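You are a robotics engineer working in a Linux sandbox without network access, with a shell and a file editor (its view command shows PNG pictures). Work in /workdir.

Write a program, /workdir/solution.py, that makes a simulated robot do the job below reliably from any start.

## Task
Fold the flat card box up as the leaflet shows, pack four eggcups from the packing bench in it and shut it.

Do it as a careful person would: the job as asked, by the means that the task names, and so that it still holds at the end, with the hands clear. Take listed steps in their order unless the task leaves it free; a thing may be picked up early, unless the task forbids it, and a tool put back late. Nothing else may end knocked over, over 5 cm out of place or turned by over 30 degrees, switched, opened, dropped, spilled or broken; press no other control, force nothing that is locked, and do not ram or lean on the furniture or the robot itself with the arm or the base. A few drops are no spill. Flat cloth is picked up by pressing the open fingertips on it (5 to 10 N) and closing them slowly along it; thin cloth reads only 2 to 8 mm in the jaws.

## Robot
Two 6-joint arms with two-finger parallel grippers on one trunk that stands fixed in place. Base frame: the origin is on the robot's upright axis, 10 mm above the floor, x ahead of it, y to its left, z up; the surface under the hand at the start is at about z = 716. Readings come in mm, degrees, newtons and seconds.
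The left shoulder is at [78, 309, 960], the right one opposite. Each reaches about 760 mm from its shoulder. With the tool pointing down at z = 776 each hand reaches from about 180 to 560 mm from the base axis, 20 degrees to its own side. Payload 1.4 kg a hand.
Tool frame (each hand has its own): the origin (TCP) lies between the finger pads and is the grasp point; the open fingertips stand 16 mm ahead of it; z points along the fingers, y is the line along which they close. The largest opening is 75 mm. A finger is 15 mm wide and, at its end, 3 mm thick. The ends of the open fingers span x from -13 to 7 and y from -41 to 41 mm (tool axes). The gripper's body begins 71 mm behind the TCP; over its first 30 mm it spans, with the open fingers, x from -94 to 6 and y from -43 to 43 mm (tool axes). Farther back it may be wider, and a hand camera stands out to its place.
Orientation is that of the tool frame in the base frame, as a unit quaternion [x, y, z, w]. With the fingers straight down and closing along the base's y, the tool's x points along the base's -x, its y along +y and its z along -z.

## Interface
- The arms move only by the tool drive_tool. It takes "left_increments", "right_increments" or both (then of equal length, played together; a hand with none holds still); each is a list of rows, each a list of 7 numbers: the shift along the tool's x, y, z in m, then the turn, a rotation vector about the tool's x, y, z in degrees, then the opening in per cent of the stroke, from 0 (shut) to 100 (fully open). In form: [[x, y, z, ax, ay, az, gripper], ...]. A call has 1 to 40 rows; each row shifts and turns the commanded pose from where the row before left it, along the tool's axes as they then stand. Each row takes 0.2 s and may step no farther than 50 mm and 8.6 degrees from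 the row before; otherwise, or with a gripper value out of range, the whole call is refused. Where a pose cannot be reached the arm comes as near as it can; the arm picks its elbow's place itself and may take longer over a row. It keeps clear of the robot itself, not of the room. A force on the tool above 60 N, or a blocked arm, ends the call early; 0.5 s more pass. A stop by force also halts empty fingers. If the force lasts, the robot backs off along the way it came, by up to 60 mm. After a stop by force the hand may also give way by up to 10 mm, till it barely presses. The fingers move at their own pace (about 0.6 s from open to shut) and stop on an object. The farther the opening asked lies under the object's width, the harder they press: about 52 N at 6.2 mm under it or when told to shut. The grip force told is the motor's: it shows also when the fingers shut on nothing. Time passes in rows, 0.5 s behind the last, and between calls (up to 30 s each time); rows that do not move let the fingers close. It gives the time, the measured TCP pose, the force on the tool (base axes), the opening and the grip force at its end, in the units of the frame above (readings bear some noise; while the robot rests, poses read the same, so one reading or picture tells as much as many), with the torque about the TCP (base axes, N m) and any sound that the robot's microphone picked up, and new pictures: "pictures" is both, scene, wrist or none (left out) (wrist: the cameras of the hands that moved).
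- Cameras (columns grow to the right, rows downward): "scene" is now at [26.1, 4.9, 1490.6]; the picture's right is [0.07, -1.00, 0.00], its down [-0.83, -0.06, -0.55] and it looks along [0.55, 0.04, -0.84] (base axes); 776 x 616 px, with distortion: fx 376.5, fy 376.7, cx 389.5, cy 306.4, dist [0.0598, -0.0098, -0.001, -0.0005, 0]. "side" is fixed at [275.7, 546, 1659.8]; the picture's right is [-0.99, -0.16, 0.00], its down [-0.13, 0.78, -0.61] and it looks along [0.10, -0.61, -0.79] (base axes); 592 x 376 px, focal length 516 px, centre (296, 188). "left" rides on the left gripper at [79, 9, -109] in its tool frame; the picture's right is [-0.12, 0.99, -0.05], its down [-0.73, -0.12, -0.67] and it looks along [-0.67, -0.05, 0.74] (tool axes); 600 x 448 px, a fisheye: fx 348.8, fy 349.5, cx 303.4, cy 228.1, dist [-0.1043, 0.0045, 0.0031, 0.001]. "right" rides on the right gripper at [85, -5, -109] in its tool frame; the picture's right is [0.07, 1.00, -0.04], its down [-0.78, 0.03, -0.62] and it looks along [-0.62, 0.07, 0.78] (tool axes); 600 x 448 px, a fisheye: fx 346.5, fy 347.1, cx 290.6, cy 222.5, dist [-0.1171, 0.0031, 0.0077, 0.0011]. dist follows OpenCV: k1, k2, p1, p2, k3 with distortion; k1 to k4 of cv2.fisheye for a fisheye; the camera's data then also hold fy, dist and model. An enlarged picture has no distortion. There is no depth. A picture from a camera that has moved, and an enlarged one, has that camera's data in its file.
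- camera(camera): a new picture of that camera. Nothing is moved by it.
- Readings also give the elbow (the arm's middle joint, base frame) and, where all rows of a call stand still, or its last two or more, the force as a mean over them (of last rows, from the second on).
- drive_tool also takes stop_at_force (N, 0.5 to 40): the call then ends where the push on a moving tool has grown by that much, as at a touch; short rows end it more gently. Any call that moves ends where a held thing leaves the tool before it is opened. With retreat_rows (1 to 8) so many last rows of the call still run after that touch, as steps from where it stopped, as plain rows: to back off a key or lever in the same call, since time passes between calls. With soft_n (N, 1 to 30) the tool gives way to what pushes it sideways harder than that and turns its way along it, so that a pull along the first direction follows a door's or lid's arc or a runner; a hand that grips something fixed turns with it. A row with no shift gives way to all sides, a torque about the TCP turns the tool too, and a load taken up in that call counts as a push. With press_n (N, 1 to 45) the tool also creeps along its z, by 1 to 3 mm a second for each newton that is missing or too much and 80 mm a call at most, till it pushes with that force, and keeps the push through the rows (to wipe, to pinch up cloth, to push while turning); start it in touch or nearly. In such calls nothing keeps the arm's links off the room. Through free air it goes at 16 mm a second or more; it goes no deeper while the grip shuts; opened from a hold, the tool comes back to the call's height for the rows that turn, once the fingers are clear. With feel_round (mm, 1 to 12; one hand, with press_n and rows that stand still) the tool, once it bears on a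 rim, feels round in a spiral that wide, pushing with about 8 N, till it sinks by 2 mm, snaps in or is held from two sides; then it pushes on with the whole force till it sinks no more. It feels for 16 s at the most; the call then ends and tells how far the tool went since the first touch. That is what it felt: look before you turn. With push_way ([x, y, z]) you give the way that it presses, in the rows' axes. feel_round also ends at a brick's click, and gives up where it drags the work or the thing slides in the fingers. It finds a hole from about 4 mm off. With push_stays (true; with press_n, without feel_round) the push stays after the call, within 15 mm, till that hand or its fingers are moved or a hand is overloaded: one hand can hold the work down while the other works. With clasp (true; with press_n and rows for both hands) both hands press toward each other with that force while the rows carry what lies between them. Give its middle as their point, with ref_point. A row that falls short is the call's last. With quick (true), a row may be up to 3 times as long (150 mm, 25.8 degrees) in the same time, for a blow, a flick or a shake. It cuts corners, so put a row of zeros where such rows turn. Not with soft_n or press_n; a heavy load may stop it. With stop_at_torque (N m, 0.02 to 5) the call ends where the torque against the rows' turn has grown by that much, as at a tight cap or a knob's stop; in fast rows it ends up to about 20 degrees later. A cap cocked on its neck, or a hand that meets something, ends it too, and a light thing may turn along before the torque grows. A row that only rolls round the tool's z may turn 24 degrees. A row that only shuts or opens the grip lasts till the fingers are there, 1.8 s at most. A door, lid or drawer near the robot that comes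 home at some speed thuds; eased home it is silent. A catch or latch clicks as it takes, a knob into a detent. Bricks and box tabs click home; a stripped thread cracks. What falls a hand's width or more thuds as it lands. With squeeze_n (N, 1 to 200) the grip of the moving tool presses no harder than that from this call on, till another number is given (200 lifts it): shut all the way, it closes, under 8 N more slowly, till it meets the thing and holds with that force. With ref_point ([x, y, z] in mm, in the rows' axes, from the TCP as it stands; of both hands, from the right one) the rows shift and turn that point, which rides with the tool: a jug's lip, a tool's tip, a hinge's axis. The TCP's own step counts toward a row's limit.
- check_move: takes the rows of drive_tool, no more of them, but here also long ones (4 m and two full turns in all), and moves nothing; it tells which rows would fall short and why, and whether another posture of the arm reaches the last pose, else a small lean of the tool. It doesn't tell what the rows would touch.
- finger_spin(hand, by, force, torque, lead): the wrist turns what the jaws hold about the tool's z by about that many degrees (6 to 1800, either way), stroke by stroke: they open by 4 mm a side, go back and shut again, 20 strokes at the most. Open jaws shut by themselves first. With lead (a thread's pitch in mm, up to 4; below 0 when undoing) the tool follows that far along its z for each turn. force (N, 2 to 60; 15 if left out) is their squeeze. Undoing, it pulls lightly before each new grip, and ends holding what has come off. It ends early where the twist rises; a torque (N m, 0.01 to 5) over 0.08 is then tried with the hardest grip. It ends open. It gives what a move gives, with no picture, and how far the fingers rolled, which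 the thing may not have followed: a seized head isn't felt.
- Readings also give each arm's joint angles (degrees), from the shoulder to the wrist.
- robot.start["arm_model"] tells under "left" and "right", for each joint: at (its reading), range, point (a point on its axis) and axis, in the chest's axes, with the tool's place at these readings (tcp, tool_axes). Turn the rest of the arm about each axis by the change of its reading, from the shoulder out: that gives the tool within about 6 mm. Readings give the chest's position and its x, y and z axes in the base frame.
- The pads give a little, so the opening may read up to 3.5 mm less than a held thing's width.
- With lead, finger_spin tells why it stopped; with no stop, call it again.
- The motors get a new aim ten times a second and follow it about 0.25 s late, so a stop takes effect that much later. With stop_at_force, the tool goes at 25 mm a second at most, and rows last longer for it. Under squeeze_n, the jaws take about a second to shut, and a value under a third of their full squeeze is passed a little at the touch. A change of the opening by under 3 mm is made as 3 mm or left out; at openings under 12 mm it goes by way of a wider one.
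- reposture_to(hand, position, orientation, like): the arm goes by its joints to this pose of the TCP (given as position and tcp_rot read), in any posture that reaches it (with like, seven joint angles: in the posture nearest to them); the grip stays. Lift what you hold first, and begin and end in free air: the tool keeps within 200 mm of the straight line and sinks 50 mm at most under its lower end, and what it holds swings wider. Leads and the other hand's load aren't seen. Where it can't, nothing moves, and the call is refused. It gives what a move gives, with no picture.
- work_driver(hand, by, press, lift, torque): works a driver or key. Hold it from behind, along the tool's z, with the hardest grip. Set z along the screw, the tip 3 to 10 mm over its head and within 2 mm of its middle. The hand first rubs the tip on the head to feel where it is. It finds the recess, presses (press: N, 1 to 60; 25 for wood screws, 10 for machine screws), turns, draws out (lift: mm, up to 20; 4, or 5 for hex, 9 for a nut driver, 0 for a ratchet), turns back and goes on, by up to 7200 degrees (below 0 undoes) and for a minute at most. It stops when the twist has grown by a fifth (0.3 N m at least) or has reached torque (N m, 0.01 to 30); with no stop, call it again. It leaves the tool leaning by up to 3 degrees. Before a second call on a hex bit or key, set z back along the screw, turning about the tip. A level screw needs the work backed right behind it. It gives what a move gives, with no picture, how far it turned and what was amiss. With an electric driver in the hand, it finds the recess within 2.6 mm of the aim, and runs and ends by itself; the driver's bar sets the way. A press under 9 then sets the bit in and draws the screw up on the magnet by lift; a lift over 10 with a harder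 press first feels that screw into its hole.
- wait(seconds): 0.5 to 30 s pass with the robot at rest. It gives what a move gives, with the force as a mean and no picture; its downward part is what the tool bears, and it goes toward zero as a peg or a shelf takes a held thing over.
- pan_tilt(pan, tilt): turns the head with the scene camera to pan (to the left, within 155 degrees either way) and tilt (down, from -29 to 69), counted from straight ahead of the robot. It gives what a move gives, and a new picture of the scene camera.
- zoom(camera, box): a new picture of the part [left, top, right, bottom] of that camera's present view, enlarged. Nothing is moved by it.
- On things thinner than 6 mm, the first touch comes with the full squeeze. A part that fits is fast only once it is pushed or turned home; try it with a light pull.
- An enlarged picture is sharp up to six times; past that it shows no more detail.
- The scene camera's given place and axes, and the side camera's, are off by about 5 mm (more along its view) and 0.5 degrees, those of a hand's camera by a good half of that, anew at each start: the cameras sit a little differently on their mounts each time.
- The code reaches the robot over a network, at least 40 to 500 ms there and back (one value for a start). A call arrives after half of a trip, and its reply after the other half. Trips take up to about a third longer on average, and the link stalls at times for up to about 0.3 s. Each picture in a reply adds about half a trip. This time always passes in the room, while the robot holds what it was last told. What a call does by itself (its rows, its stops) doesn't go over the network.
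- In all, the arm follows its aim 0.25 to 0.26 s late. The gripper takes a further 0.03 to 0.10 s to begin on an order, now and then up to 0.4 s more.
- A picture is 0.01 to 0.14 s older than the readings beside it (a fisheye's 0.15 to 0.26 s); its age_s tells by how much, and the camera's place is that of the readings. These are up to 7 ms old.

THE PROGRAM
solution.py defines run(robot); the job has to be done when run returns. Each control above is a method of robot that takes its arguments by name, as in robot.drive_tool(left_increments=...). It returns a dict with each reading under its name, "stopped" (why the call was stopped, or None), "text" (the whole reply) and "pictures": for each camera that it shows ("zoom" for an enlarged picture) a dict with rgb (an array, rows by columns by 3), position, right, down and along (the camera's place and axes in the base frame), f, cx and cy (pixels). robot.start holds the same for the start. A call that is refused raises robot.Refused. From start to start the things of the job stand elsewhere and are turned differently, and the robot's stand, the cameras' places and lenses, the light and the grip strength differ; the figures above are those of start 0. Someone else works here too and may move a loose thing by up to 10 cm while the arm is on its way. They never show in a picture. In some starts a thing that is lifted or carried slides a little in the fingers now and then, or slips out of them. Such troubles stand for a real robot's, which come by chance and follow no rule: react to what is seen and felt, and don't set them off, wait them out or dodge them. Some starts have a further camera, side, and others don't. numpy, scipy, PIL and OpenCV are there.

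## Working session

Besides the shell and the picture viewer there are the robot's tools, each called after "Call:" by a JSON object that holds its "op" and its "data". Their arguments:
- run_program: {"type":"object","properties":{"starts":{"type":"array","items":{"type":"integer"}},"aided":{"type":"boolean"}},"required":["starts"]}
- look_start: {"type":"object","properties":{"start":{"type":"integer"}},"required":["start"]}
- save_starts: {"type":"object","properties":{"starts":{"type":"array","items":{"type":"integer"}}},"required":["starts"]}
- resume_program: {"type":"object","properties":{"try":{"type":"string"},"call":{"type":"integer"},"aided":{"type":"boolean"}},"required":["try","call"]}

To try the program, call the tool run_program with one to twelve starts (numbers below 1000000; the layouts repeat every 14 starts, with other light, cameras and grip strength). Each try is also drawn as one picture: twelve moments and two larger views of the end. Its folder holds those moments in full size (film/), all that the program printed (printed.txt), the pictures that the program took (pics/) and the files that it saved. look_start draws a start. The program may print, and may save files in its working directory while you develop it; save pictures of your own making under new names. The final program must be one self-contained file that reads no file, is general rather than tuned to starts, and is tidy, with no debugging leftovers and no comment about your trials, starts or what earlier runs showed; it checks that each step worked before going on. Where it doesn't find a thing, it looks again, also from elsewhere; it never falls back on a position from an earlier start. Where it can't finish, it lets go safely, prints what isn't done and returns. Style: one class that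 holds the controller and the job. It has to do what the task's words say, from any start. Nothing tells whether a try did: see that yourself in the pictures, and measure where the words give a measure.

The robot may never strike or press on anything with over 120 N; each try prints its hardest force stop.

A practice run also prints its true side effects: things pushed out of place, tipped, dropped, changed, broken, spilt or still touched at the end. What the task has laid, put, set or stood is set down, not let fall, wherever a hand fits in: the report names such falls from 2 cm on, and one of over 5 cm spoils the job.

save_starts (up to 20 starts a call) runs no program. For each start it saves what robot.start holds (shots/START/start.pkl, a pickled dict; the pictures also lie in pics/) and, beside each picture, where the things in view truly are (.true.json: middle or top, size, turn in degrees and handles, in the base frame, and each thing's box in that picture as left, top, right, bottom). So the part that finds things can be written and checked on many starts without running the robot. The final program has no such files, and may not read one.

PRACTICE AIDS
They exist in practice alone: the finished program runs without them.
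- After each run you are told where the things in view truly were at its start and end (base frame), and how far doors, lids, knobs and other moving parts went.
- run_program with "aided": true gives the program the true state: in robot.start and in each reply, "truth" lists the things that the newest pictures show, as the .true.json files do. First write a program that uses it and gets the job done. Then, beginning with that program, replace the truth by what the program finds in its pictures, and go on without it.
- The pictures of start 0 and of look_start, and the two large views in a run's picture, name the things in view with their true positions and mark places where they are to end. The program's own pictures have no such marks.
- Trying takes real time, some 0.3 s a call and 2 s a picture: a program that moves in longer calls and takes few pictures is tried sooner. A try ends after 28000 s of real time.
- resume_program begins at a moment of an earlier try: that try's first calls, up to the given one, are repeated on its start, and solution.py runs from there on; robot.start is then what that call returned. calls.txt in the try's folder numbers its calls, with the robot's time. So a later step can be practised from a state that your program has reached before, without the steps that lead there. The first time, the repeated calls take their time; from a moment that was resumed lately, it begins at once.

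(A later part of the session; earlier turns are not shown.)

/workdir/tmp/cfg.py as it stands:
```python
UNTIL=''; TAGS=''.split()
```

```bash
cd /workdir && cat src/a_base.py | sed -n 1,207p; cat dev.py e5.py
```

```text
"""Fold a flat mailer box as its leaflet shows, pack four eggcups in it and shut it.

Lengths are in mm, angles in degrees, forces in N.  The box frame has its origin on the bench under the
middle of the box's floor, X across the box (away from the robot), Y toward the front wall and Z up.
"""
import re
from collections import namedtuple
from contextlib import suppress
from itertools import product

import cv2
import numpy as np
from scipy.ndimage import map_coordinates
from scipy.spatial.distance import cdist
from scipy.spatial.transform import Rotation

EX, EY, EZ = np.eye(3)
HANDS = ("left", "right")
OTHER = {"left": "right", "right": "left"}

# The arms.
JOINTS = [0, 1, 3, 4, 5, 6]                              # the readings that belong to real joints
STIFFNESS = np.radians([80, 80, 80, 10, 10, 10]) * 1000  # N mm per degree
FLEX = np.array([0.03, 0.03, 0.06, 0.45, 0.55, 0.55]) / 1000  # degrees per N mm that the readings don't show
GIVE = (22.0, 183.0)                                     # the most that a joint and the tool are made to give way
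LAG = np.array([0.2, 0.7, 0.45, 0.3, 0.33, 0.3])         # how far friction keeps a joint behind its aim
SLACK = (np.r_[LAG, np.zeros(12)],                       # friction, sag and the aim's offset, with their doubt
         np.diag(np.r_[LAG / 2, LAG / 2, 4, 4, 4, 0.5, 0.5, 0.5] ** 2))
TIP = np.array([0.0, 0.0, 16.0])                         # between the fingertips, in the tool frame
STROKE = 75.0
SAFE = 75.0                                              # the height at which a hand clears all things
PRESS = 35.0
MOMENT, KEEP = 145.0, 0.55
CUP_HEIGHT, CUP_RADIUS = 34.0, 25.5

# A place on a hand's way: fingertips, tool axes, opening, and the force and torque to be exerted there.
FREE = np.zeros(6)
Way = namedtuple("Way", "point axes grip force", defaults=(None, FREE))

# The flat blank.  Each panel: parent, a point of its crease, the crease's direction and its outline.
THICK = 3.0
PANELS = {
    "floor": (None, (0, 0), (1, 0), [(-81.5, -86.5), (81.5, -86.5), (81.5, 86.5), (-81.5, 86.5)]),
    "front": ("floor", (0, 86.5), (1, 0), [(-82, 86.5), (82, 86.5), (82, 138), (-82, 138)]),
    "rim": ("front", (0, 138), (1, 0), [(-78.5, 138), (78.5, 138), (78.5, 144.5), (-78.5, 144.5)]),
    "inner": ("rim", (0, 144.5), (1, 0), [(-78.5, 144.5), (78.5, 144.5), (75.3, 191.4), (61, 191.4), (59.5, 194.2),
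                                          (29, 194.2), (27.5, 191.4), (-27.5, 191.4), (-29, 194.2),
                                          (-59.5, 194.2), (-61, 191.4), (-75.3, 191.4)]),
    "back": ("floor", (0, -86.5), (-1, 0), [(81, -86.5), (-81, -86.5), (-81, -137), (81, -137)]),
    "lid": ("back", (0, -137), (-1, 0), [(76.7, -137), (-76.7, -137), (-76.7, -299), (76.7, -299)]),
    "flap": ("lid", (0, -299), (-1, 0), [(71, -299), (-71, -299), (-60, -339), (60, -339)]),
}
for _name, _s in (("far", 1), ("near", -1)):
    for _part, _parent, _pivot, _axis, _outline in (
            ("side", "floor", (81.5, 0), (0, -_s), [(81.5, 83), (81.5, -83), (131.7, -83), (131.7, 83)]),
            ("front ear", _name + " side", (107, 83), (1, 0),
             [(84, 83), (129.7, 83), (129.7, 122), (119.7, 141.4), (84, 141.4)]),
            ("back ear", _name + " side", (107, -83), (-1, 0),
             [(129.7, -83), (84, -83), (84, -141), (119.5, -141), (129.7, -121.5)]),
            ("wing", "lid", (77, -216), (0, -_s), [(77, -143), (77, -290.5), (118.6, -273.7), (118.6, -189),
                                                   (103, -161), (94, -151), (86, -145.5)])):
        PANELS[f"{_name} {_part}"] = (_parent, (_s * _pivot[0], _pivot[1]), _axis,
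                                      [(_s * x, y) for x, y in _outline][::_s])
CREASES = list(PANELS)[1:]
FLAPS = {"far side": (0, 50.2), "near side": (180, 50.2), "far wing": (0, 41.6), "near wing": (180, 41.6),
         "inner": (90, 53.4), "flap": (-90, 40.0)}       # which way the free panels point, and their widths
SLOTS = [[(s * x, y) for x, y in [(26.5, 76.5), (26.5, 81.2), (62.2, 81.2), (62.2, 76.5)]][::s] for s in (1, -1)]

MAP_ORIGIN = np.array([120.0, -850.0])                   # the corner of the view of the bench from above

# Where each unknown stands in the estimate.
ARM = {"left": np.arange(0, 45), "right": np.arange(45, 90)}
MOUNT = {"left": np.arange(90, 96), "right": np.arange(96, 102), "scene": np.arange(102, 108)}
BOX = np.arange(108, 112)                                # x, y, the bench's height, the turn
FOLD = {name: 112 + i for i, name in enumerate(CREASES)}
JITTER = 112 + len(CREASES) + np.arange(6)               # what is amiss with one picture's pose alone
UNKNOWNS = JITTER[-1] + 1


def unit(v):
    v = np.asarray(v, float)
    return v / np.maximum(np.linalg.norm(v, axis=-1, keepdims=True), 1e-12)


def skew(v):
    return np.array([[0, -v[2], v[1]], [v[2], 0, -v[0]], [-v[1], v[0], 0]])


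def turn(vector):
    """The rotation matrix of a rotation vector."""
    angle = float(np.sqrt(np.dot(vector, vector)))
    if angle < 1e-9:
        return np.eye(3)
    k, t = skew(np.asarray(vector) / angle), np.radians(angle)
    return np.eye(3) + np.sin(t) * k + (1 - np.cos(t)) * k @ k


def turn_vector(matrix):
    return np.degrees(Rotation.from_matrix(matrix).as_rotvec())


def heading(angle):
    return np.array([np.cos(np.radians(angle)), np.sin(np.radians(angle)), 0.0])


def bearing(v):
    return float(np.degrees(np.arctan2(v[1], v[0])))


def down(yaw, lean=0.0, toward=0.0):
    """Tool axes: fingers down with the camera looking along yaw, then leant so that they point toward a bearing."""
    return turn(lean * heading(toward - 90)) @ turn(yaw * EZ) @ np.diag([-1.0, 1.0, -1.0])


def project(picture, local):
    """The pixels of points that are given in a camera's own axes."""
    x, y, z = np.moveaxis(np.asarray(local, float), -1, 0)
    k = picture.get("dist")
    if picture.get("model") == "fisheye":
        r = np.hypot(x, y) + 1e-9
        t = np.minimum(np.arctan2(r, z), 1.5)
        s = t * (1 + k[0] * t ** 2 + k[1] * t ** 4 + k[2] * t ** 6 + k[3] * t ** 8) / r
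        x, y = x * s, y * s
    else:
        x, y = x / np.maximum(z, 1e-3), y / np.maximum(z, 1e-3)
        if k is not None:
            r = np.minimum(x * x + y * y, 3)
            s = 1 + k[0] * r + k[1] * r ** 2 + k[4] * r ** 3
            x, y = (x * s + 2 * k[2] * x * y + k[3] * (r + 2 * x * x),
                    y * s + 2 * k[3] * x * y + k[2] * (r + 2 * y * y))
    return np.stack([picture["f"] * x + picture["cx"], picture.get("fy", picture["f"]) * y + picture["cy"]], -1)


def sample(image, pixels):
    """An image's values at pixels; NaN outside it."""
    at = [pixels[..., 1], pixels[..., 0]]
    if image.ndim == 2:
        return map_coordinates(image, at, order=1, cval=np.nan)
    return np.stack([map_coordinates(image[..., i], at, order=1, cval=np.nan) for i in range(image.shape[2])], -1)


def branch(name):
    """A panel and all that hang on it."""
    return [name] + [leaf for child in CREASES if PANELS[child][0] == name for leaf in branch(child)]


def chart():
    """A map of the flat blank with two pixels to the mm that holds each panel's number, or -1."""
    image = np.full((1400, 600), -1, np.int32)
    for i, outline in [*enumerate(panel[3] for panel in PANELS.values()), *((-1, slot) for slot in SLOTS)]:
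        cv2.fillPoly(image, [np.int32(np.round(2 * np.add(outline, (150, 350))))], i)
    return image


def panel_at(points, image=chart()):
    column, row = np.clip(np.round(2 * (points[..., :2] + (150, 350))), 0, (599, 1399)).astype(int).T
    return image[row, column]


def edge_samples(name):
    """Points along a flat panel's edges, the way out of it at each, and the crease that lies there, or -1."""
    points, outs = [], []
    for outline in [PANELS[name][3]] + (SLOTS if name == "floor" else []):
        corners = np.array([(*p, THICK / 2) for p in outline])
        for a, b in zip(corners, np.roll(corners, -1, 0)):
            length = np.linalg.norm(b - a)
            for t in np.linspace(3, length - 3, int(length / 6)) if length > 8 else []:
                points.append(a + t * unit(b - a))
                outs.append(np.cross(unit(b - a), EZ))
    points, outs = np.array(points), np.array(outs)
    beyond = panel_at(points + outs)
    return points, outs, np.where(beyond < 0, -1, np.maximum(beyond, list(PANELS).index(name)) - 1)


EDGES = {name: edge_samples(name) for name in PANELS if name != "rim"}


class BoxPacker:
    """The controller of two soft arms, an estimate of arms, cameras and box, and the job itself."""

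    def __init__(self, robot):
        self.robot = robot
        self.reply = robot.start
        self.model = {}
        for hand in HANDS:
            m, chest = robot.start["arm_model"][hand], np.array(robot.start["chest position"])
            self.model[hand] = dict(
                at=np.array(m["at"])[JOINTS], range=np.array(m["range"])[JOINTS],
                point=np.array(m["point"])[JOINTS] + chest, axis=unit(np.array(m["axis"])[JOINTS]),
                tcp=np.array(m["tcp"]) + chest, axes=Rotation.from_matrix(np.array(m["tool_axes"]).T).as_matrix())
            self.model[hand]["range"][2, 0] = 20                         # the elbow stays bent
        spread = np.full(UNKNOWNS, 0.01)
        for hand in HANDS:
            spread[ARM[hand]] = [2, 2, 2, 3, 3, 3] + [0.1, 0.15, 0.8] + [6.0] * 3 + [0.5] * 3 + ([1.0] * 3 + [0.3] * 3) * 5
            spread[MOUNT[hand]] = [3.0] * 3 + [0.3] * 3
        spread[MOUNT["scene"]] = [5, 5, 10, 0.5, 0.5, 0.5]
        spread[BOX] = [100, 100, 15, 30]
        self.state, self.doubt = np.zeros(UNKNOWNS), np.diag(spread ** 2)
        self.state[BOX] = (450, -150, 724, 0)
        self.goal = {hand: self.joints(hand) for hand in HANDS}          # where the joints are meant to be
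        self.aim = {hand: self.read_pose(hand) for hand in HANDS}        # the pose that the robot was told
        self.lead = {hand: np.zeros(6) for hand in HANDS}                # which way each joint last turned
        self.slack = {hand: SLACK for hand in HANDS}
        self.force = {hand: FREE for hand in HANDS}
        self.cups, self.laden, self.clicks = [], False, 0
        self.grip = {hand: min(STROKE, self.reply[hand + "_opening"]) for hand in HANDS}


import pickle, os, time, traceback
np.set_printoptions(precision=1, suppress=True, linewidth=200)
LOG = open('log.txt', 'a')
import builtins
def log(*a): builtins.print(*a, file=LOG, flush=True)
def print(*a): log('PRINT', *a, '@', [f.name for f in traceback.extract_tb(__import__('sys').exc_info()[2])][1:])
NAMES = {'left side': 'far side', 'right side': 'near side', 'front wall': 'front', 'wall top': 'rim', 'inner wall': 'inner', 'back wall': 'back', 'lid': 'lid', 'lid flap': 'flap',
         'left front ear': 'far front ear', 'right front ear': 'near front ear', 'left back ear': 'far back ear', 'right back ear': 'near back ear', 'left lid wing': 'far wing', 'right lid wing': 'near wing'}
def short(n): return ''.join(w[0] for w in n.split()).upper() if ' ' in n else n
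class Dev(BoxPacker):
    ncall = 0; npic = 0
    def call(self, control, **k):
        self.ncall += 1
        r = BoxPacker.call(self, control, **k)
        self.note(r)
        for line in r['text'].split('\n'):
            if not line.startswith(('stops so far', 't:', 'left_', 'right_', 'chest', 'head', 'left joints', 'right joints')) and control not in ('camera', 'zoom'): log('   >>', self.ncall, line[:300])
        return r
    def note(self, r):
        if not hasattr(self, 'T'): self.T = {}
        self.fresh = set()
        for t in r.get('truth', []):
            if t['name'].startswith('flat'):
                n = NAMES.get(t['name'][14:], t['name'][14:]); self.T[n] = t; self.fresh.add(n)
    def truth(self, *names):
        if '' not in self.T: return ''
        b = self.T['']
        return 'T[%d %d %d %d t%d] ' % (*b['centre'], b['yaw'] % 360 - 180, b['tilt']) + ' '.join('%s=%.1f%s' % (short(n), self.T[n]['now'], '' if n in self.fresh else '?') for n in (names or CREASES) if n in self.T and (names or abs(self.T[n]['now']) > 1))
    def choose(self, hand, options, ways, *a):
        o = BoxPacker.choose(self, hand, options, ways, *a); who = traceback.extract_stack()[-2].name
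        if who != 'best':
            m = self.margin(hand, ways(o), self.obstacles(), *a[1:])
            if m < 0: log('   choose', who, hand, o if not isinstance(o, np.ndarray) else '', 'room %.0f' % m, ' '.join('%s%.0f' % p for p in zip(('joint', 'elbow', 'bench', 'box', 'trunk', 'arm'), self.rooms) if p[1] < 6))
        return o
    fits = ()
    def fit(self, p, *a):
        r = BoxPacker.fit(self, p, *a)
        self.fits = (*self.fits, '%s%d/%d' % (p['camera'][0], *r))
        return r
    def calibrate(self, hand, spots):
        self.fits = (); BoxPacker.calibrate(self, hand, spots); log(self.ncall, 'cal', *self.fits, self.state[BOX], self.truth('lid'))
    def measure(self, cameras, folds):
        self.fits = (); pickle.dump((cameras, folds, self.dump()), open('m%03d.pkl' % self.ncall, 'wb')); n = self.ncall
        r = BoxPacker.measure(self, cameras, folds)
        d = (self.state[BOX[[0, 1, 3]]] - truebox(self)) if self.fresh and '' in self.T else ''
        pickle.dump((self.T, self.fresh), open('t%03d.pkl' % n, 'wb'))
        log(n, 'LOOK', *self.fits[-len(cameras):], self.state[BOX[[0, 1, 3]]], 'err', d, *['%s=%.0f(%s)' % (short(k), self.state[FOLD[k]], '%.0f' % self.T[k]['now'] if k in self.fresh else '') for k in CREASES if k in folds or (k in self.fresh and abs(self.T[k]['now'] - self.state[FOLD[k]]) > 6)], '' if r else 'LOST')
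        return r
    def carry(self, cup, place):
        r = BoxPacker.carry(self, cup, place); log(self.ncall, 'carry', cup[:2], place[:2], r); return r
    def drag(self, place):
        log(self.ncall, 'drag', np.array(place)); BoxPacker.drag(self, place)
    def gauge_mount(self, hand):
        BoxPacker.gauge_mount(self, hand); log('   mount', hand, self.state[MOUNT[hand]])
    def tell(self, tag, hand, *names):
        log(self.ncall, tag, hand[0], self.local(self.tip(hand)[0]), 'F', turn(-self.state[BOX[3]] * EZ) @ self.felt(hand), self.truth(*names))
    watch = (); tags = ()
    def pad(self, tag, hand, crease, out, side=1):
        if self.watch and tag.split()[0] in self.tags: self.shoot(hand, (160, 90, 440, 300))
        q = self.joints(hand); L = self.levers(hand, q); Wr = np.linalg.solve(L / STIFFNESS[:, None], self.strain(hand) - self.slack_slopes(hand, q) @ self.slack[hand][0])
        p, A = self.tip(hand); o = heading(out + self.state[BOX[3]])
        p = self.local(p + A[:, 1] * np.sign(A[:, 1] @ o) * side * self.reply[hand + '_opening'] / 2 - A[:, 0] * np.clip(60 * A[2, 0], -7, 6)) - np.r_[crease, 0]; F = self.felt(hand)
        log('    .', self.ncall, tag, 'u %.1f v %.0f z %.1f Fu %.1f Fv %.1f Fz %.1f' % (p @ heading(out), p @ heading(out + 90), p[2], F @ o, F @ np.cross(EZ, o), F[2]), 'g %.1f %.0f' % (self.reply[hand + '_opening'], self.reply[hand + '_grasp_force']), self.truth(*self.watch) if self.fresh else '')
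    def shoot(self, camera, box=None, head=None):
        p = BoxPacker.shoot(self, camera, box, head)
        cv2.imwrite('p%03d_%s.jpg' % (self.ncall, camera), p['rgb'][..., ::-1], [1, 95])
        pickle.dump((dict(p, rgb=None, red=None), self.dump()), open('p%03d.pkl' % self.ncall, 'wb'))
        return p
    def dump(self): return {k: ({a: b for a, b in v.items() if a not in ('pictures', 'rgb', 'red')} if k in ('reply', 'scene') else v) for k, v in self.__dict__.items() if k not in ('robot', 'last')}
    def save(self, tag):
        pickle.dump(self.dump(), open('ck_%s.pkl' % tag, 'wb')); log('== checkpoint', tag, 'call', self.ncall, 't', self.reply['t'], self.truth())
    @staticmethod
    def load(robot, path):
        b = Dev.__new__(Dev); d = pickle.load(open(path, 'rb')); b.__dict__.update(d[-1] if isinstance(d, tuple) else d); b.robot = robot
        return b
    def play(self, tracks, **o):
        n = len(next(iter(tracks.values()))); g = 999; tg = 999
        for k in list(range(0, n, 3)) + [n - 1]:
            B = [self.balls(h, *(tracks[h][k][:2] if h in tracks else (self.goal[h], self.grip[h]))) for h in HANDS]
            g = min(g, self.gap(*B)); tg = min(tg, *map(self.trunk_gap, B))
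        if g < 15 or tg < 12: log('   !! gap %.0f trunk %.0f' % (g, tg))
        BoxPacker.play(self, tracks, **o)
def run(robot):
    try: main(robot)
    except Exception: log(traceback.format_exc(limit=-4))
STEPS=('get_ready','fetch_blank','gauge_arms','break_creases','raise_sides','tuck_ears','fold_front','fold_back','fold_lid','lift_lid','pack','shut')
def checkpoint(robot):
    import glob
    def far(f):
        r=pickle.load(open(f,'rb'))['reply']
        return abs(r['t']-robot.start['t'])/5+sum(np.abs(np.subtract(r[h+'_position'],robot.start[h+'_position'])).sum() for h in HANDS)
    return min((f for f in sorted(glob.glob('/workdir/runs/*/ck_*.pkl'))[::-1] if f.split('ck_')[1][:-4] in STEPS),key=far)
def main(robot):
    t=time.time(); FROM=checkpoint(robot) if robot.start['t']>5 else None
    b=Dev.load(robot,FROM) if FROM else Dev(robot); S=STEPS[STEPS.index(FROM.split('ck_')[1][:-4])+1:] if FROM else STEPS
    if FROM: log('from',FROM[14:])
    b.tags=TAGS; b.watch=('near side','far side') if TAGS else ()
    for s in S:
        if not b.attempt(getattr(b,s)): log('GAVE UP',s); return
        b.save(s)
        if s=='get_ready': log('   edges',[(round(bearing(n)),round(d)) for n,d in b.edges],'home',b.home)
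        if s==UNTIL: break
```

```bash
cd /workdir && sed -n '/def measure/,/def gauge_mount/p' src/d_see.py; sed -n '/def shoot/,/def outline/p' src/d_see.py; cat feas.py; cat v1.py
```

```text
    def measure(self, pictures, folds):
        """Measures the box's place and the folds that were worked on, which are given with their likely angles."""
        still = set(PANELS).difference(*map(branch, folds))
        self.forget([FOLD[name] for name in folds], 4, list(folds.values()))
        self.forget([FOLD[name] for name in FOLD if name not in folds], 1.5)
        self.forget(BOX[[0, 1, 3]], (8, 8, 3))
        doubt = self.doubt.copy()
        if not sum(self.fit(picture, still)[0] for picture in pictures):
            return False
        for name, likely in folds.items():
            self.state[FOLD[name]] = max(np.arange(-60 if "ear" in name else 0, 111, 2.5), key=lambda angle:
                                         self.support(pictures, name, angle) - abs(angle - likely) / 15)
        self.doubt = doubt
        return sum(self.fit(picture)[0] for picture in pictures) > 40

    def gauge_mount(self, hand):
    def shoot(self, camera, box=None, head=None):
        """A new picture, with what is needed to tell where it was truly taken from."""
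        if box is not None:
            picture = self.call("zoom", camera=camera, box=[int(v) for v in box])["pictures"]["zoom"]
        elif head is not None:
            picture = self.call("pan_tilt", pan=head[0], tilt=head[1])["pictures"][camera]
        else:
            picture = self.call("camera", camera=camera)["pictures"][camera]
        place = np.array(picture["position"], float)
        axes = Rotation.from_matrix(np.array([picture["right"], picture["down"], picture["along"]]).T).as_matrix()
        red = cv2.GaussianBlur(picture["rgb"][..., 0].astype(np.float32), (0, 0), 0.9)
        picture = dict(picture, camera=camera, told=(place, axes), red=red)
        if camera in HANDS:
            tcp, tool = self.read_pose(camera)
            picture.update(q=self.posture(camera), told=(tool.T @ (place - tcp), tool.T @ axes))
        picture["arms"] = {hand: (self.posture(hand), self.reply[hand + "_opening"]) for hand in HANDS}
        return picture

    def eye(self, picture):
        """A picture's true place and axes, and how these shift and turn with the unknowns."""
        camera, (place, axes) = picture["camera"], picture["told"]
        error = self.state[MOUNT[camera]] + picture.get("jitter", self.state[JITTER])
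        place, axes = place + axes @ error[:3], axes @ turn(error[3:])
        slopes = np.zeros((6, UNKNOWNS))
        if camera in HANDS:
            tcp, tool = self.true_pose(camera, picture["q"])
            place, axes = tcp + tool @ place, tool @ axes
            slopes[:, ARM[camera]] = self.error_slopes(camera, picture["q"], place)
        slopes[:, MOUNT[camera]] = slopes[:, JITTER] = np.kron(np.eye(2), axes)
        return place, axes, slopes

    def pixels(self, picture, points):
        place, axes, _ = self.eye(picture)
        return project(picture, (points - place) @ axes)

    def pixel_slopes(self, picture, points, owners=None):
        """How the pixels of points move with the unknowns (points by 2 by unknowns); owners names their panels."""
        place, axes, slopes = self.eye(picture)
        rays = points - place
        lens = np.stack([project(picture, (rays + e / 2) @ axes) - project(picture, (rays - e / 2) @ axes)
                         for e in np.eye(3)], -1)
        moves = np.radians(np.cross(rays[:, :, None], slopes[None, 3:], axis=1)) - slopes[:3]
        if owners is not None:
            moves[:, :, BOX[:3]] += np.eye(3)
            moves[:, :, BOX[3]] += np.radians(np.cross(EZ, points - self.state[BOX[:3]]))
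            for name, (turned, shift) in list(self.frames().items())[1:]:
                riders = np.isin(owners, branch(name))
                pivot, axis = turned @ [*PANELS[name][1], THICK / 2] + shift, turned @ [*PANELS[name][2], 0]
                moves[riders, :, FOLD[name]] = np.radians(np.cross(axis, points[riders] - pivot))
        return lens @ moves

    def correct(self, prior, slopes, misses, weights):
        """One step from the present estimate to the best fit of prior and misses; gives the doubt that is left."""
        root = np.linalg.cholesky(self.doubt + 1e-9 * np.eye(UNKNOWNS))
        scaled = (slopes * np.sqrt(weights)[:, None]) @ root
        doubt = root @ np.linalg.inv(np.eye(UNKNOWNS) + scaled.T @ scaled) @ root.T
        self.state = prior + doubt @ slopes.T @ (weights * (misses + slopes @ (self.state - prior)))
        return (doubt + doubt.T) / 2

    def forget(self, unknowns, spreads, values=None):
        self.doubt[unknowns], self.doubt[:, unknowns] = 0, 0
        self.doubt[unknowns, unknowns] = np.square(spreads)
        if values is not None:
            self.state[unknowns] = values

    def arm_balls(self, picture):
        """The balls of both arms that may hide things in a picture."""
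        if "balls" not in picture:
            balls = [self.balls(hand, q, grip, self.true_pose(hand, q)) for hand, (q, grip) in picture["arms"].items()]
            picture["balls"] = np.vstack([b[:24] if hand == picture["camera"] else b for hand, b in zip(HANDS, balls)])
        return picture["balls"]

    def behind_arms(self, picture, place, points):
        balls = self.arm_balls(picture)
        centres, reach = balls[:, :3] - place, np.linalg.norm(points - place, axis=1)[:, None]
        along = unit(points - place) @ centres.T
        return ((np.sum(centres ** 2, 1) - along ** 2 < (1.15 * balls[:, 3] + 3) ** 2)
                & (along > 0) & (along < reach + 10)).any(1)

    def outline(self, picture, place, state, names):
"""dry feasibility of the folding steps at work poses"""
import os,sys,pickle,numpy as np,traceback
os.chdir('/workdir/tmp/dry'); open('log.txt','w').close(); sys.path.insert(0,'/workdir')
import solution as S
from solution import *
from builtins import print
start=pickle.load(open('/workdir/shots/4/start.pkl','rb'))
V=os.environ.get("V")
class R: start=start
S.print=lambda *a: D.out.append(a) or print("PRINT",*a)
class D(BoxPacker):
    out=[]; foot=[]
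    def call(b,control,**k):
        r=dict(start,stopped=None,text='heard: click')
        for h in HANDS:
            t,A=b.chain(h,b.goal[h])[:2]; r[h+'_position']=t; r[h+'_tcp_rot']=Rotation.from_matrix(A).as_quat(); r[h+'_joint angles']=np.insert(b.goal[h],2,0); r[h+'_opening']=b.grip[h]
        b.reply=r; b.clicks+=1; return r
    def posture(b,h): return b.goal[h]
    def pad(b,*a): pass
    def shoot(b,*a): pass
    def measure(b,*a): return True
    def seek_cups(b):
        for h in HANDS: b.retire(h)
    def clear_cups(b): pass
    def look(b,c,folds={}):
        for n,v in folds.items(): b.state[FOLD[n]]=v[1]
        return 100
    def choose(b,h,o,w,*a):
        o=BoxPacker.choose(b,h,o,w,*a); m=b.margin(h,w(o),b.obstacles(),*a[1:])
        if V and a[1:] and a[1] is not None: b.out.append("H%d/%d/%d"%o)
        if m<2: b.out.append('%s:%.0f%s'%(traceback.extract_stack()[-2].name[:7],m,'' if m<-50 else 'jebxta'[b.rooms.argmin()]))
        return o
    def play(b,tracks,**o):
        n=len(next(iter(tracks.values()))); g=tg=99
        for k in list(range(0,n,3))+[n-1]:
            B=[b.balls(h,*(tracks[h][k][:2] if h in tracks else (b.goal[h],b.grip[h]))) for h in HANDS]
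            g=min(g,b.gap(*B)); tg=min(tg,*map(b.trunk_gap,B))
            for p in np.vstack(B):
                d=p[2]-b.state[BOX[2]]-42
                if d<p[3]: b.foot.append((*b.local(p[:3])[:2],np.sqrt(p[3]**2-max(d,0)**2)))
        if g<8 or tg<8: b.out.append('%s:G%.0f/T%.0f'%([f.name for f in traceback.extract_stack() if f.name not in('play','move','visit','swing','rise','both')][-1][:7],g,tg))
        d=max(np.abs(b.levers(h,q)@f/STIFFNESS).max() for h in tracks for q,_,f in tracks[h])
        if d>30: b.out.append('%s:D%.0f'%([f.name for f in traceback.extract_stack() if f.name not in('play','move','visit','swing','rise','both')][-1][:7],d))
        BoxPacker.play(b,tracks,**o)
def go(x,y,th,steps=('fetch_blank','break_creases','raise_sides','tuck_ears','fold_front','fold_back','fold_lid','lift_lid','shut')):
    b=D(R); b.out=[]; b.state[BOX]=(x,y,722,th); b.home=np.array([x,y,th]); b.edges=[(heading(7),float(os.environ.get("E",200)))]
    for h in HANDS: b.retire(h)
    for s in steps:
        try: getattr(b,s)()
        except RuntimeError as e: b.out.append('FAIL '+s+' '+str(e)[4:9]); b.force={h:FREE for h in HANDS}
    print(x,y,th,*b.out,flush=True); return b
if __name__=='__main__':
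    for a in sys.argv[1:]: b=go(*map(float,a.split(',')))
    np.save('foot.npy',np.array(D.foot))
import pickle,glob,sys,os,time
from core import *
np.set_printoptions(precision=1,suppress=True,linewidth=200)
def short(n): return ''.join(w[0] for w in n.split()).upper() if ' ' in n else n
def picture(d,n):
    p,_=pickle.load(open(f'{d}/p{n:03d}.pkl','rb')); p['rgb']=cv2.imread(glob.glob(f'{d}/p{n:03d}_*.jpg')[0])[...,::-1]; p['red']=cv2.GaussianBlur(p['rgb'][..., 0].astype(np.float32), (0, 0), 0.9); return p
def case(f,cls=BoxPacker):
    d,n=os.path.dirname(f),int(os.path.basename(f)[1:-4]); cams,folds,st=pickle.load(open(f,'rb'))
    if not folds or not os.path.exists(f'{d}/t{n:03d}.pkl'): return
    T,fresh=pickle.load(open(f'{d}/t{n:03d}.pkl','rb'))
    if not any(k in fresh for k in folds): return
    b=cls.__new__(cls); b.__dict__.update(st); P={c:picture(d,n+1+i) for i,c in enumerate(cams)}
    folds={k:v[1] if isinstance(v,tuple) else v for k,v in folds.items()}; m=b.measure; b.measure=lambda c,f:m([P[x] for x in c],f)
    return b,cams,folds,{k:T[k]['now'] for k in T if k in FOLD},fresh,P
def one(f):
    c=case(f)
    if not c: return
    b,cams,folds,T,fresh,P=c
    for k in T:
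        if k not in folds and k in fresh and abs(T[k]-b.state[FOLD[k]])>12: b.state[FOLD[k]]=T[k]
    ok=b.measure(cams,folds)
    return f,ok,[(k,b.state[FOLD[k]],T[k]) for k in folds if k in fresh]
if __name__=='__main__':
    from multiprocessing import Pool
    F=sorted(f for a in sys.argv[1:] for f in glob.glob(f'runs/{a}*/m*.pkl')); F=[f for f in F if not any(s in f and lo<int(f[-7:-4])<hi for s,lo,hi in (('067_start1/',265,999),('067_start13',420,999),('067_start5',260,420),('065_start4',640,999),('067_start7',490,999),('067_start4',580,999)))]; t=time.time()
    R=[r for r in Pool(2).map(one,F) if r]; E={}
    for f,ok,L in R:
        if ok:
            for k,a,tr in L: E.setdefault(short(k),[]).append(a-tr)
    print(' | '.join(f[5:-4].replace('_start','s').replace('/m',':')+' '+('' if ok else 'LOST ')+' '.join('%s=%.0f(%.0f)'%(short(k),a,tr) for k,a,tr in L if abs(a-tr)>6) for f,ok,L in R if not ok or any(abs(a-tr)>6 for k,a,tr in L)))
    print(len(R),'cases %.0fs'%(time.time()-t),' '.join('%s n%d %.1f±%.1f'%(k,len(e),np.median(e),1.5*np.median(np.abs(e-np.median(e)))) for k,e in E.items()))
```

```bash
cd /workdir && cat src/c_move.py; cat mk.sh sum.sh lg.sh
```

```text
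    # ------------------------------------------------------------------ motion

    def play(self, tracks, **options):
        """Drives the hands along steps of (joint angles, opening, force), leading friction and load by the aim."""
        for hand, other in OTHER.items():
            if other not in tracks and self.force[other][2] < -10:      # a hand that holds braces against the other
                tracks = {**tracks, other: [(self.goal[other], self.grip[other],
                                             np.r_[-0.6 * force[:2], self.force[other][2:]])
                                            for _, _, force in tracks[hand]]}
        rows = [(i, row) for i, step in enumerate(zip(*tracks.values())) for row in self.rows(dict(zip(tracks, step)))]
        for first in range(0, len(rows), 40):
            self.call("drive_tool", **options,
                      **{hand + "_increments": [row[hand] for _, row in rows[first:first + 40]] for hand in tracks})
            trouble = self.reply["stopped"] or next((key for key in self.reply if "out of reach" in key), None)
            if trouble:
                for hand in tracks:
                    self.aim[hand], self.goal[hand], self.force[hand] = self.read_pose(hand), self.joints(hand), FREE
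                    self.slack[hand] = (self.slack[hand][0] * np.repeat((1, 1, 0), 6), SLACK[1] / 4)
                if "held thing" not in trouble:
                    raise RuntimeError(f"a move was cut short: {trouble}")
                done = rows[min(first + int(re.search(r"\d+", trouble)[0]), len(rows)) - 1][0]
                return self.play({hand: track[done + 1:] or track[-1:] for hand, track in tracks.items()}, **options)

    def rows(self, step):
        """The robot's rows that take the hands on to a step."""
        moves = {}
        for hand, (q, grip, force) in step.items():
            self.lead[hand] = np.clip(self.lead[hand] + 12 * (q - self.goal[hand]), -1, 1)
            self.goal[hand], self.grip[hand], self.force[hand] = q, grip, force
            levers = self.levers(hand, q)
            give = levers @ force / STIFFNESS
            give /= max(1, np.abs(give).max() / GIVE[0], np.linalg.norm(np.radians(give) @ levers[:, :3]) / GIVE[1])
            told = q + self.slack_slopes(hand, q) @ self.slack[hand][0] + give * (1 + FLEX * STIFFNESS)
            told = np.clip(told, *(self.model[hand]["range"] + (3, -3)).T)
            (start, was), self.aim[hand] = self.aim[hand], self.chain(hand, told)[:2]
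            moves[hand] = (was.T @ (self.aim[hand][0] - start), turn_vector(was.T @ self.aim[hand][1]))
        parts = 1 + int(np.max(np.linalg.norm(list(moves.values()), axis=2) / (49, 8.5)))
        return [{hand: np.r_[shift @ turn(spin * i / parts) / parts / 1000, spin / parts,
                             100 * self.grip[hand] / STROKE].tolist() for hand, (shift, spin) in moves.items()}
                for i in range(parts)]

    def call(self, control, **arguments):
        reply = getattr(self.robot, control)(**arguments)
        self.clicks += "".join(re.findall(r"heard.*", reply["text"])).count("click")
        if "left_position" in reply:
            self.reply = reply
        return reply

    def move(self, ways, pace=20.0, **options):
        """Takes the hands through their lists of ways in straight lines, in step, by pace mm a row."""
        tracks = {hand: [] for hand in ways}
        last = {hand: Way(*self.tip(hand, self.goal[hand]), self.grip[hand], self.force[hand]) for hand in ways}
        for k in range(max(len(w) for w in ways.values())):
            ahead = {hand: w[min(k, len(w) - 1)] for hand, w in ways.items()}
            spins = {hand: turn_vector(last[hand].axes.T @ way.axes) for hand, way in ahead.items()}
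            parts = 1 + int(max(max(np.linalg.norm(way.point - last[hand].point) / pace,
                                    np.linalg.norm(spins[hand]) / min(7.0, pace)) for hand, way in ahead.items()))
            for hand, way in ahead.items():
                old, q = last[hand], tracks[hand][-1][0] if tracks[hand] else self.goal[hand]
                way = way._replace(grip=old.grip if way.grip is None else way.grip)
                for t in np.arange(1, parts + 1) / parts:
                    q, miss = self.solve(hand, old.point + t * (way.point - old.point),
                                         old.axes @ turn(t * spins[hand]), q)
                    if miss > 3:
                        raise RuntimeError(f"the {hand} hand cannot reach {way.point.round()}")
                    tracks[hand].append((q, way.grip, old.force + t * (way.force - old.force)))
                last[hand] = way
        self.play(tracks, **options)

    def swing(self, hand, way):
        """Takes a hand through free air by its joints, without letting it dip."""
        start, (end, miss) = self.goal[hand], self.solve(hand, way.point, way.axes)
        if miss > 3:
            raise RuntimeError(f"the {hand} hand cannot reach {way.point.round()}")
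        path = np.linspace(start, end, 3 + int(np.abs((end - start) / [4, 4, 5, 6, 6, 7]).max()))
        poses = [self.tip(hand, q) for q in path]
        heights = np.array([point[2] - self.hang(axes) for point, axes in poses])
        lifts = np.maximum(np.linspace(heights[0], heights[-1], len(path)) - heights, 0)
        self.play({hand: [(self.solve(hand, point + lift * EZ, axes, q)[0],
                           self.grip[hand] if way.grip is None else way.grip, FREE)
                          for q, (point, axes), lift in zip(path, poses, lifts)][1:]})
        self.gauge_slack(hand)

    def slack_slopes(self, hand, q):
        """How the joints' shortfall in free air grows with their friction, their sag and the aim's offset."""
        _, _, points, pivots, _ = self.chain(hand, q)
        twists = np.vstack([np.radians(np.cross(pivots, (400, 0, 760) - points)).T, pivots.T])
        return np.hstack([np.diag(self.lead[hand]), np.eye(6), np.linalg.inv(twists)])

    def gauge_slack(self, hand):
        """Learns from the shortfall that a move through free air has left."""
        q, (slack, doubt) = self.goal[hand], self.slack[hand]
        slopes, scatter = self.slack_slopes(hand, q), np.linalg.inv(self.levers(hand, q).T) * np.repeat((30, 0.15), 3)
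        gain = doubt @ slopes.T @ np.linalg.inv(slopes @ doubt @ slopes.T + scatter @ scatter.T + 0.02 * np.eye(6))
        self.slack[hand] = (slack + gain @ (self.strain(hand) - slopes @ slack),
                            doubt - gain @ slopes @ doubt + SLACK[1] / 400)

#!/bin/bash
# mk.sh [until] [tags at which pad() takes a hand picture]; resumed runs pick their checkpoint by themselves
cd /workdir; echo "UNTIL='$1'; TAGS='$2'.split()" > tmp/cfg.py; ./build.sh "e4.py tmp/cfg.py e5.py"
#!/bin/bash
# sum.sh NNN : checkpoints reached and troubles of each start of a run
cd /workdir; for d in runs/$1_*; do echo "## $d: $(grep -o 'checkpoint [a-z_]* call [0-9]*' $d/log.txt | awk '{printf "%s %s, ", substr($2,1,9), $4}')"; grep -E 'PRINT|GAVE|Error|heard' $d/log.txt | sed 's/; the commanded pose is now the measured one//; s/a move was cut short: //; s/PRINT While//' | cut -c1-170 | uniq -c | tr -s ' ' | head -${2:-4}; done
#!/bin/bash
# lg.sh [run prefix] : compact log
cd /workdir; d=$(ls -d runs/${1:-*} | tail -1); cat $d/log.txt | tr -s ' ' | sed 's/\[ /[/g; s/ \]/]/g; /^ \. /s/ T\[.*//' | grep -vE '^ [~^]+$|^ real|stops so far'; date +%T
```

```bash
cd /workdir && sed -n '/def fit/,/def measure/p' src/d_see.py; cat ed.py; cat build.sh; cat e4.py
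```

```text
    def fit(self, picture, names=PANELS):
        """Corrects the estimate by the card's edges in a picture; gives how many were found, of how many."""
        self.forget(JITTER, np.repeat((1.5, 0.3) if picture["camera"] in HANDS else (0.2, 0.02), 3), 0)
        prior = self.state.copy()
        picture.pop("jitter", None)
        for span in (80, 54, 36, 24, 16, 10, 6, 4, 3):
            points, owners, across, steps, contrast = self.contrasts(picture, self.state, names, span)
            if len(points) < 20:
                self.state = prior
                return 0, len(points)
            slopes = np.einsum("ni,niu->nu", across, self.pixel_slopes(picture, points, owners))
            limit = np.minimum(span, 3 + 3 * np.sqrt(np.sum(slopes @ self.doubt * slopes, 1)))
            contrast *= np.abs(steps) <= limit[:, None]
            misses = steps[contrast.argmax(1)]
            found = (contrast.max(1) > 12) & (np.abs(misses) < limit - 0.3)
            guess, left = self.state, misses
            for scale in (span, span / 2, span / 4, span / 4):
                self.state = guess
                doubt = self.correct(prior, slopes, misses, found / (1 + (left / scale) ** 2) ** 2 / (2 * scale) ** 2)
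                left = misses - slopes @ (self.state - guess)
        good = int(np.sum(found & (np.abs(left) < 1.5)))
        if good < max(20, 0.4 * len(points)):
            self.state = prior
            return 0, len(points)
        self.doubt, picture["jitter"], self.state[JITTER] = doubt, self.state[JITTER], 0
        return good, len(points)

    def support(self, pictures, name, angle):
        """How well the pictures bear out the card's edges, were a crease folded to this angle."""
        state, total = self.state.copy(), 0
        state[FOLD[name]] = angle
        for picture in pictures:
            *_, steps, contrast = self.contrasts(picture, state, branch(name), 3)
            total += np.sum((np.minimum(contrast / 25, 1) * (1 - (steps / 5) ** 2)).max(1, initial=0) - 0.4)
        return total

    def measure(self, pictures, folds):
def sub(f,a,b):
    s=open(f).read(); assert a in s,(f,a); open(f,'w').write(s.replace(a,b))
def cut(f,a,b,new):
    s=open(f).read(); i=s.index(a); j=s.index(b,i); open(f,'w').write(s[:i]+new+s[j:])
#!/bin/bash
cd /workdir; cat src/[a-y]_*.py dev.py $1 > solution.py; cat src/[a-y]_*.py > core.py; python3 -c "import ast;ast.parse(open('solution.py').read())"
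def W(b,x,y,z,yaw,lean=0,toward=0,g=None,F=(0,0,0),at=(0,0,0)):
    th=b.state[BOX[3]]
    return Way(b.spot(x,y,z),down(yaw+th,lean,toward+th),g,np.r_[turn(th*EZ)@np.array(F,float),turn(th*EZ)@np.cross(at,F)])
def snap(b,cam='scene',at=(0,0,30),half=230):
    if not hasattr(b,'sc'): b.sc={k:v for k,v in b.shoot('scene').items() if k!='rgb'}
    u=b.pixels(b.sc,b.spot(*at)); h=half*b.sc['f']/np.linalg.norm(b.spot(*at)-b.sc['position'])
    return b.shoot('scene',[u[0]-h,u[1]-h*.79,u[0]+h,u[1]+h*.79])
def side(b,at=(0,0,30),half=130):
    P=b.robot.start['pictures']['side'] if 'side' in b.robot.start.get('pictures',{}) else pickle.load(open('/workdir/shots/4/start.pkl','rb'))['pictures']['side']
    v=np.array([P['right'],P['down'],P['along']])@(b.spot(*at)-P['position']); u=project(P,v); h=half*P['f']/v[2]; box=[int(x) for x in (u[0]-h,u[1]-h*.63,u[0]+h,u[1]+h*.63)]
    r=b.call('camera',camera='side')['pictures']['side'] if box is None else b.call('zoom',camera='side',box=box)['pictures']['zoom']
    cv2.imwrite('p%03d_side.jpg'%b.ncall,r['rgb'][...,::-1])
def truebox(b):
    T=b.T; M={'near side':(-81.5,0),'far side':(81.5,0),'front':(0,86.5),'back':(0,-86.5)}
    ks=[k for k in M if k in b.fresh]
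    A=np.array([M[k] for k in ks]+[(0,0)]);B=np.array([T[k]['pivot'][:2] for k in ks]+[T['']['centre'][:2]])
    a=A-A.mean(0);c=B-B.mean(0); th=np.degrees(np.arctan2(np.sum(a[:,0]*c[:,1]-a[:,1]*c[:,0]),np.sum(a*c))) if len(ks)>1 else T['']['yaw']%360-180
    return np.r_[B.mean(0)-turn(th*EZ)[:2,:2]@A.mean(0),th]
def sync(b): b.state[BOX[[0,1,3]]]=truebox(b)+(3,2,0)
def look(b):
    for n in CREASES:
        if n in b.T: b.state[FOLD[n]]=b.T[n]['now']
    b.forget(BOX[[0,1,3]],(6,6,2)); BoxPacker.fit(b,b.overview())
def folds(b):
    for n in CREASES:
        if n in b.T: b.state[FOLD[n]]=b.T[n]['now']
```

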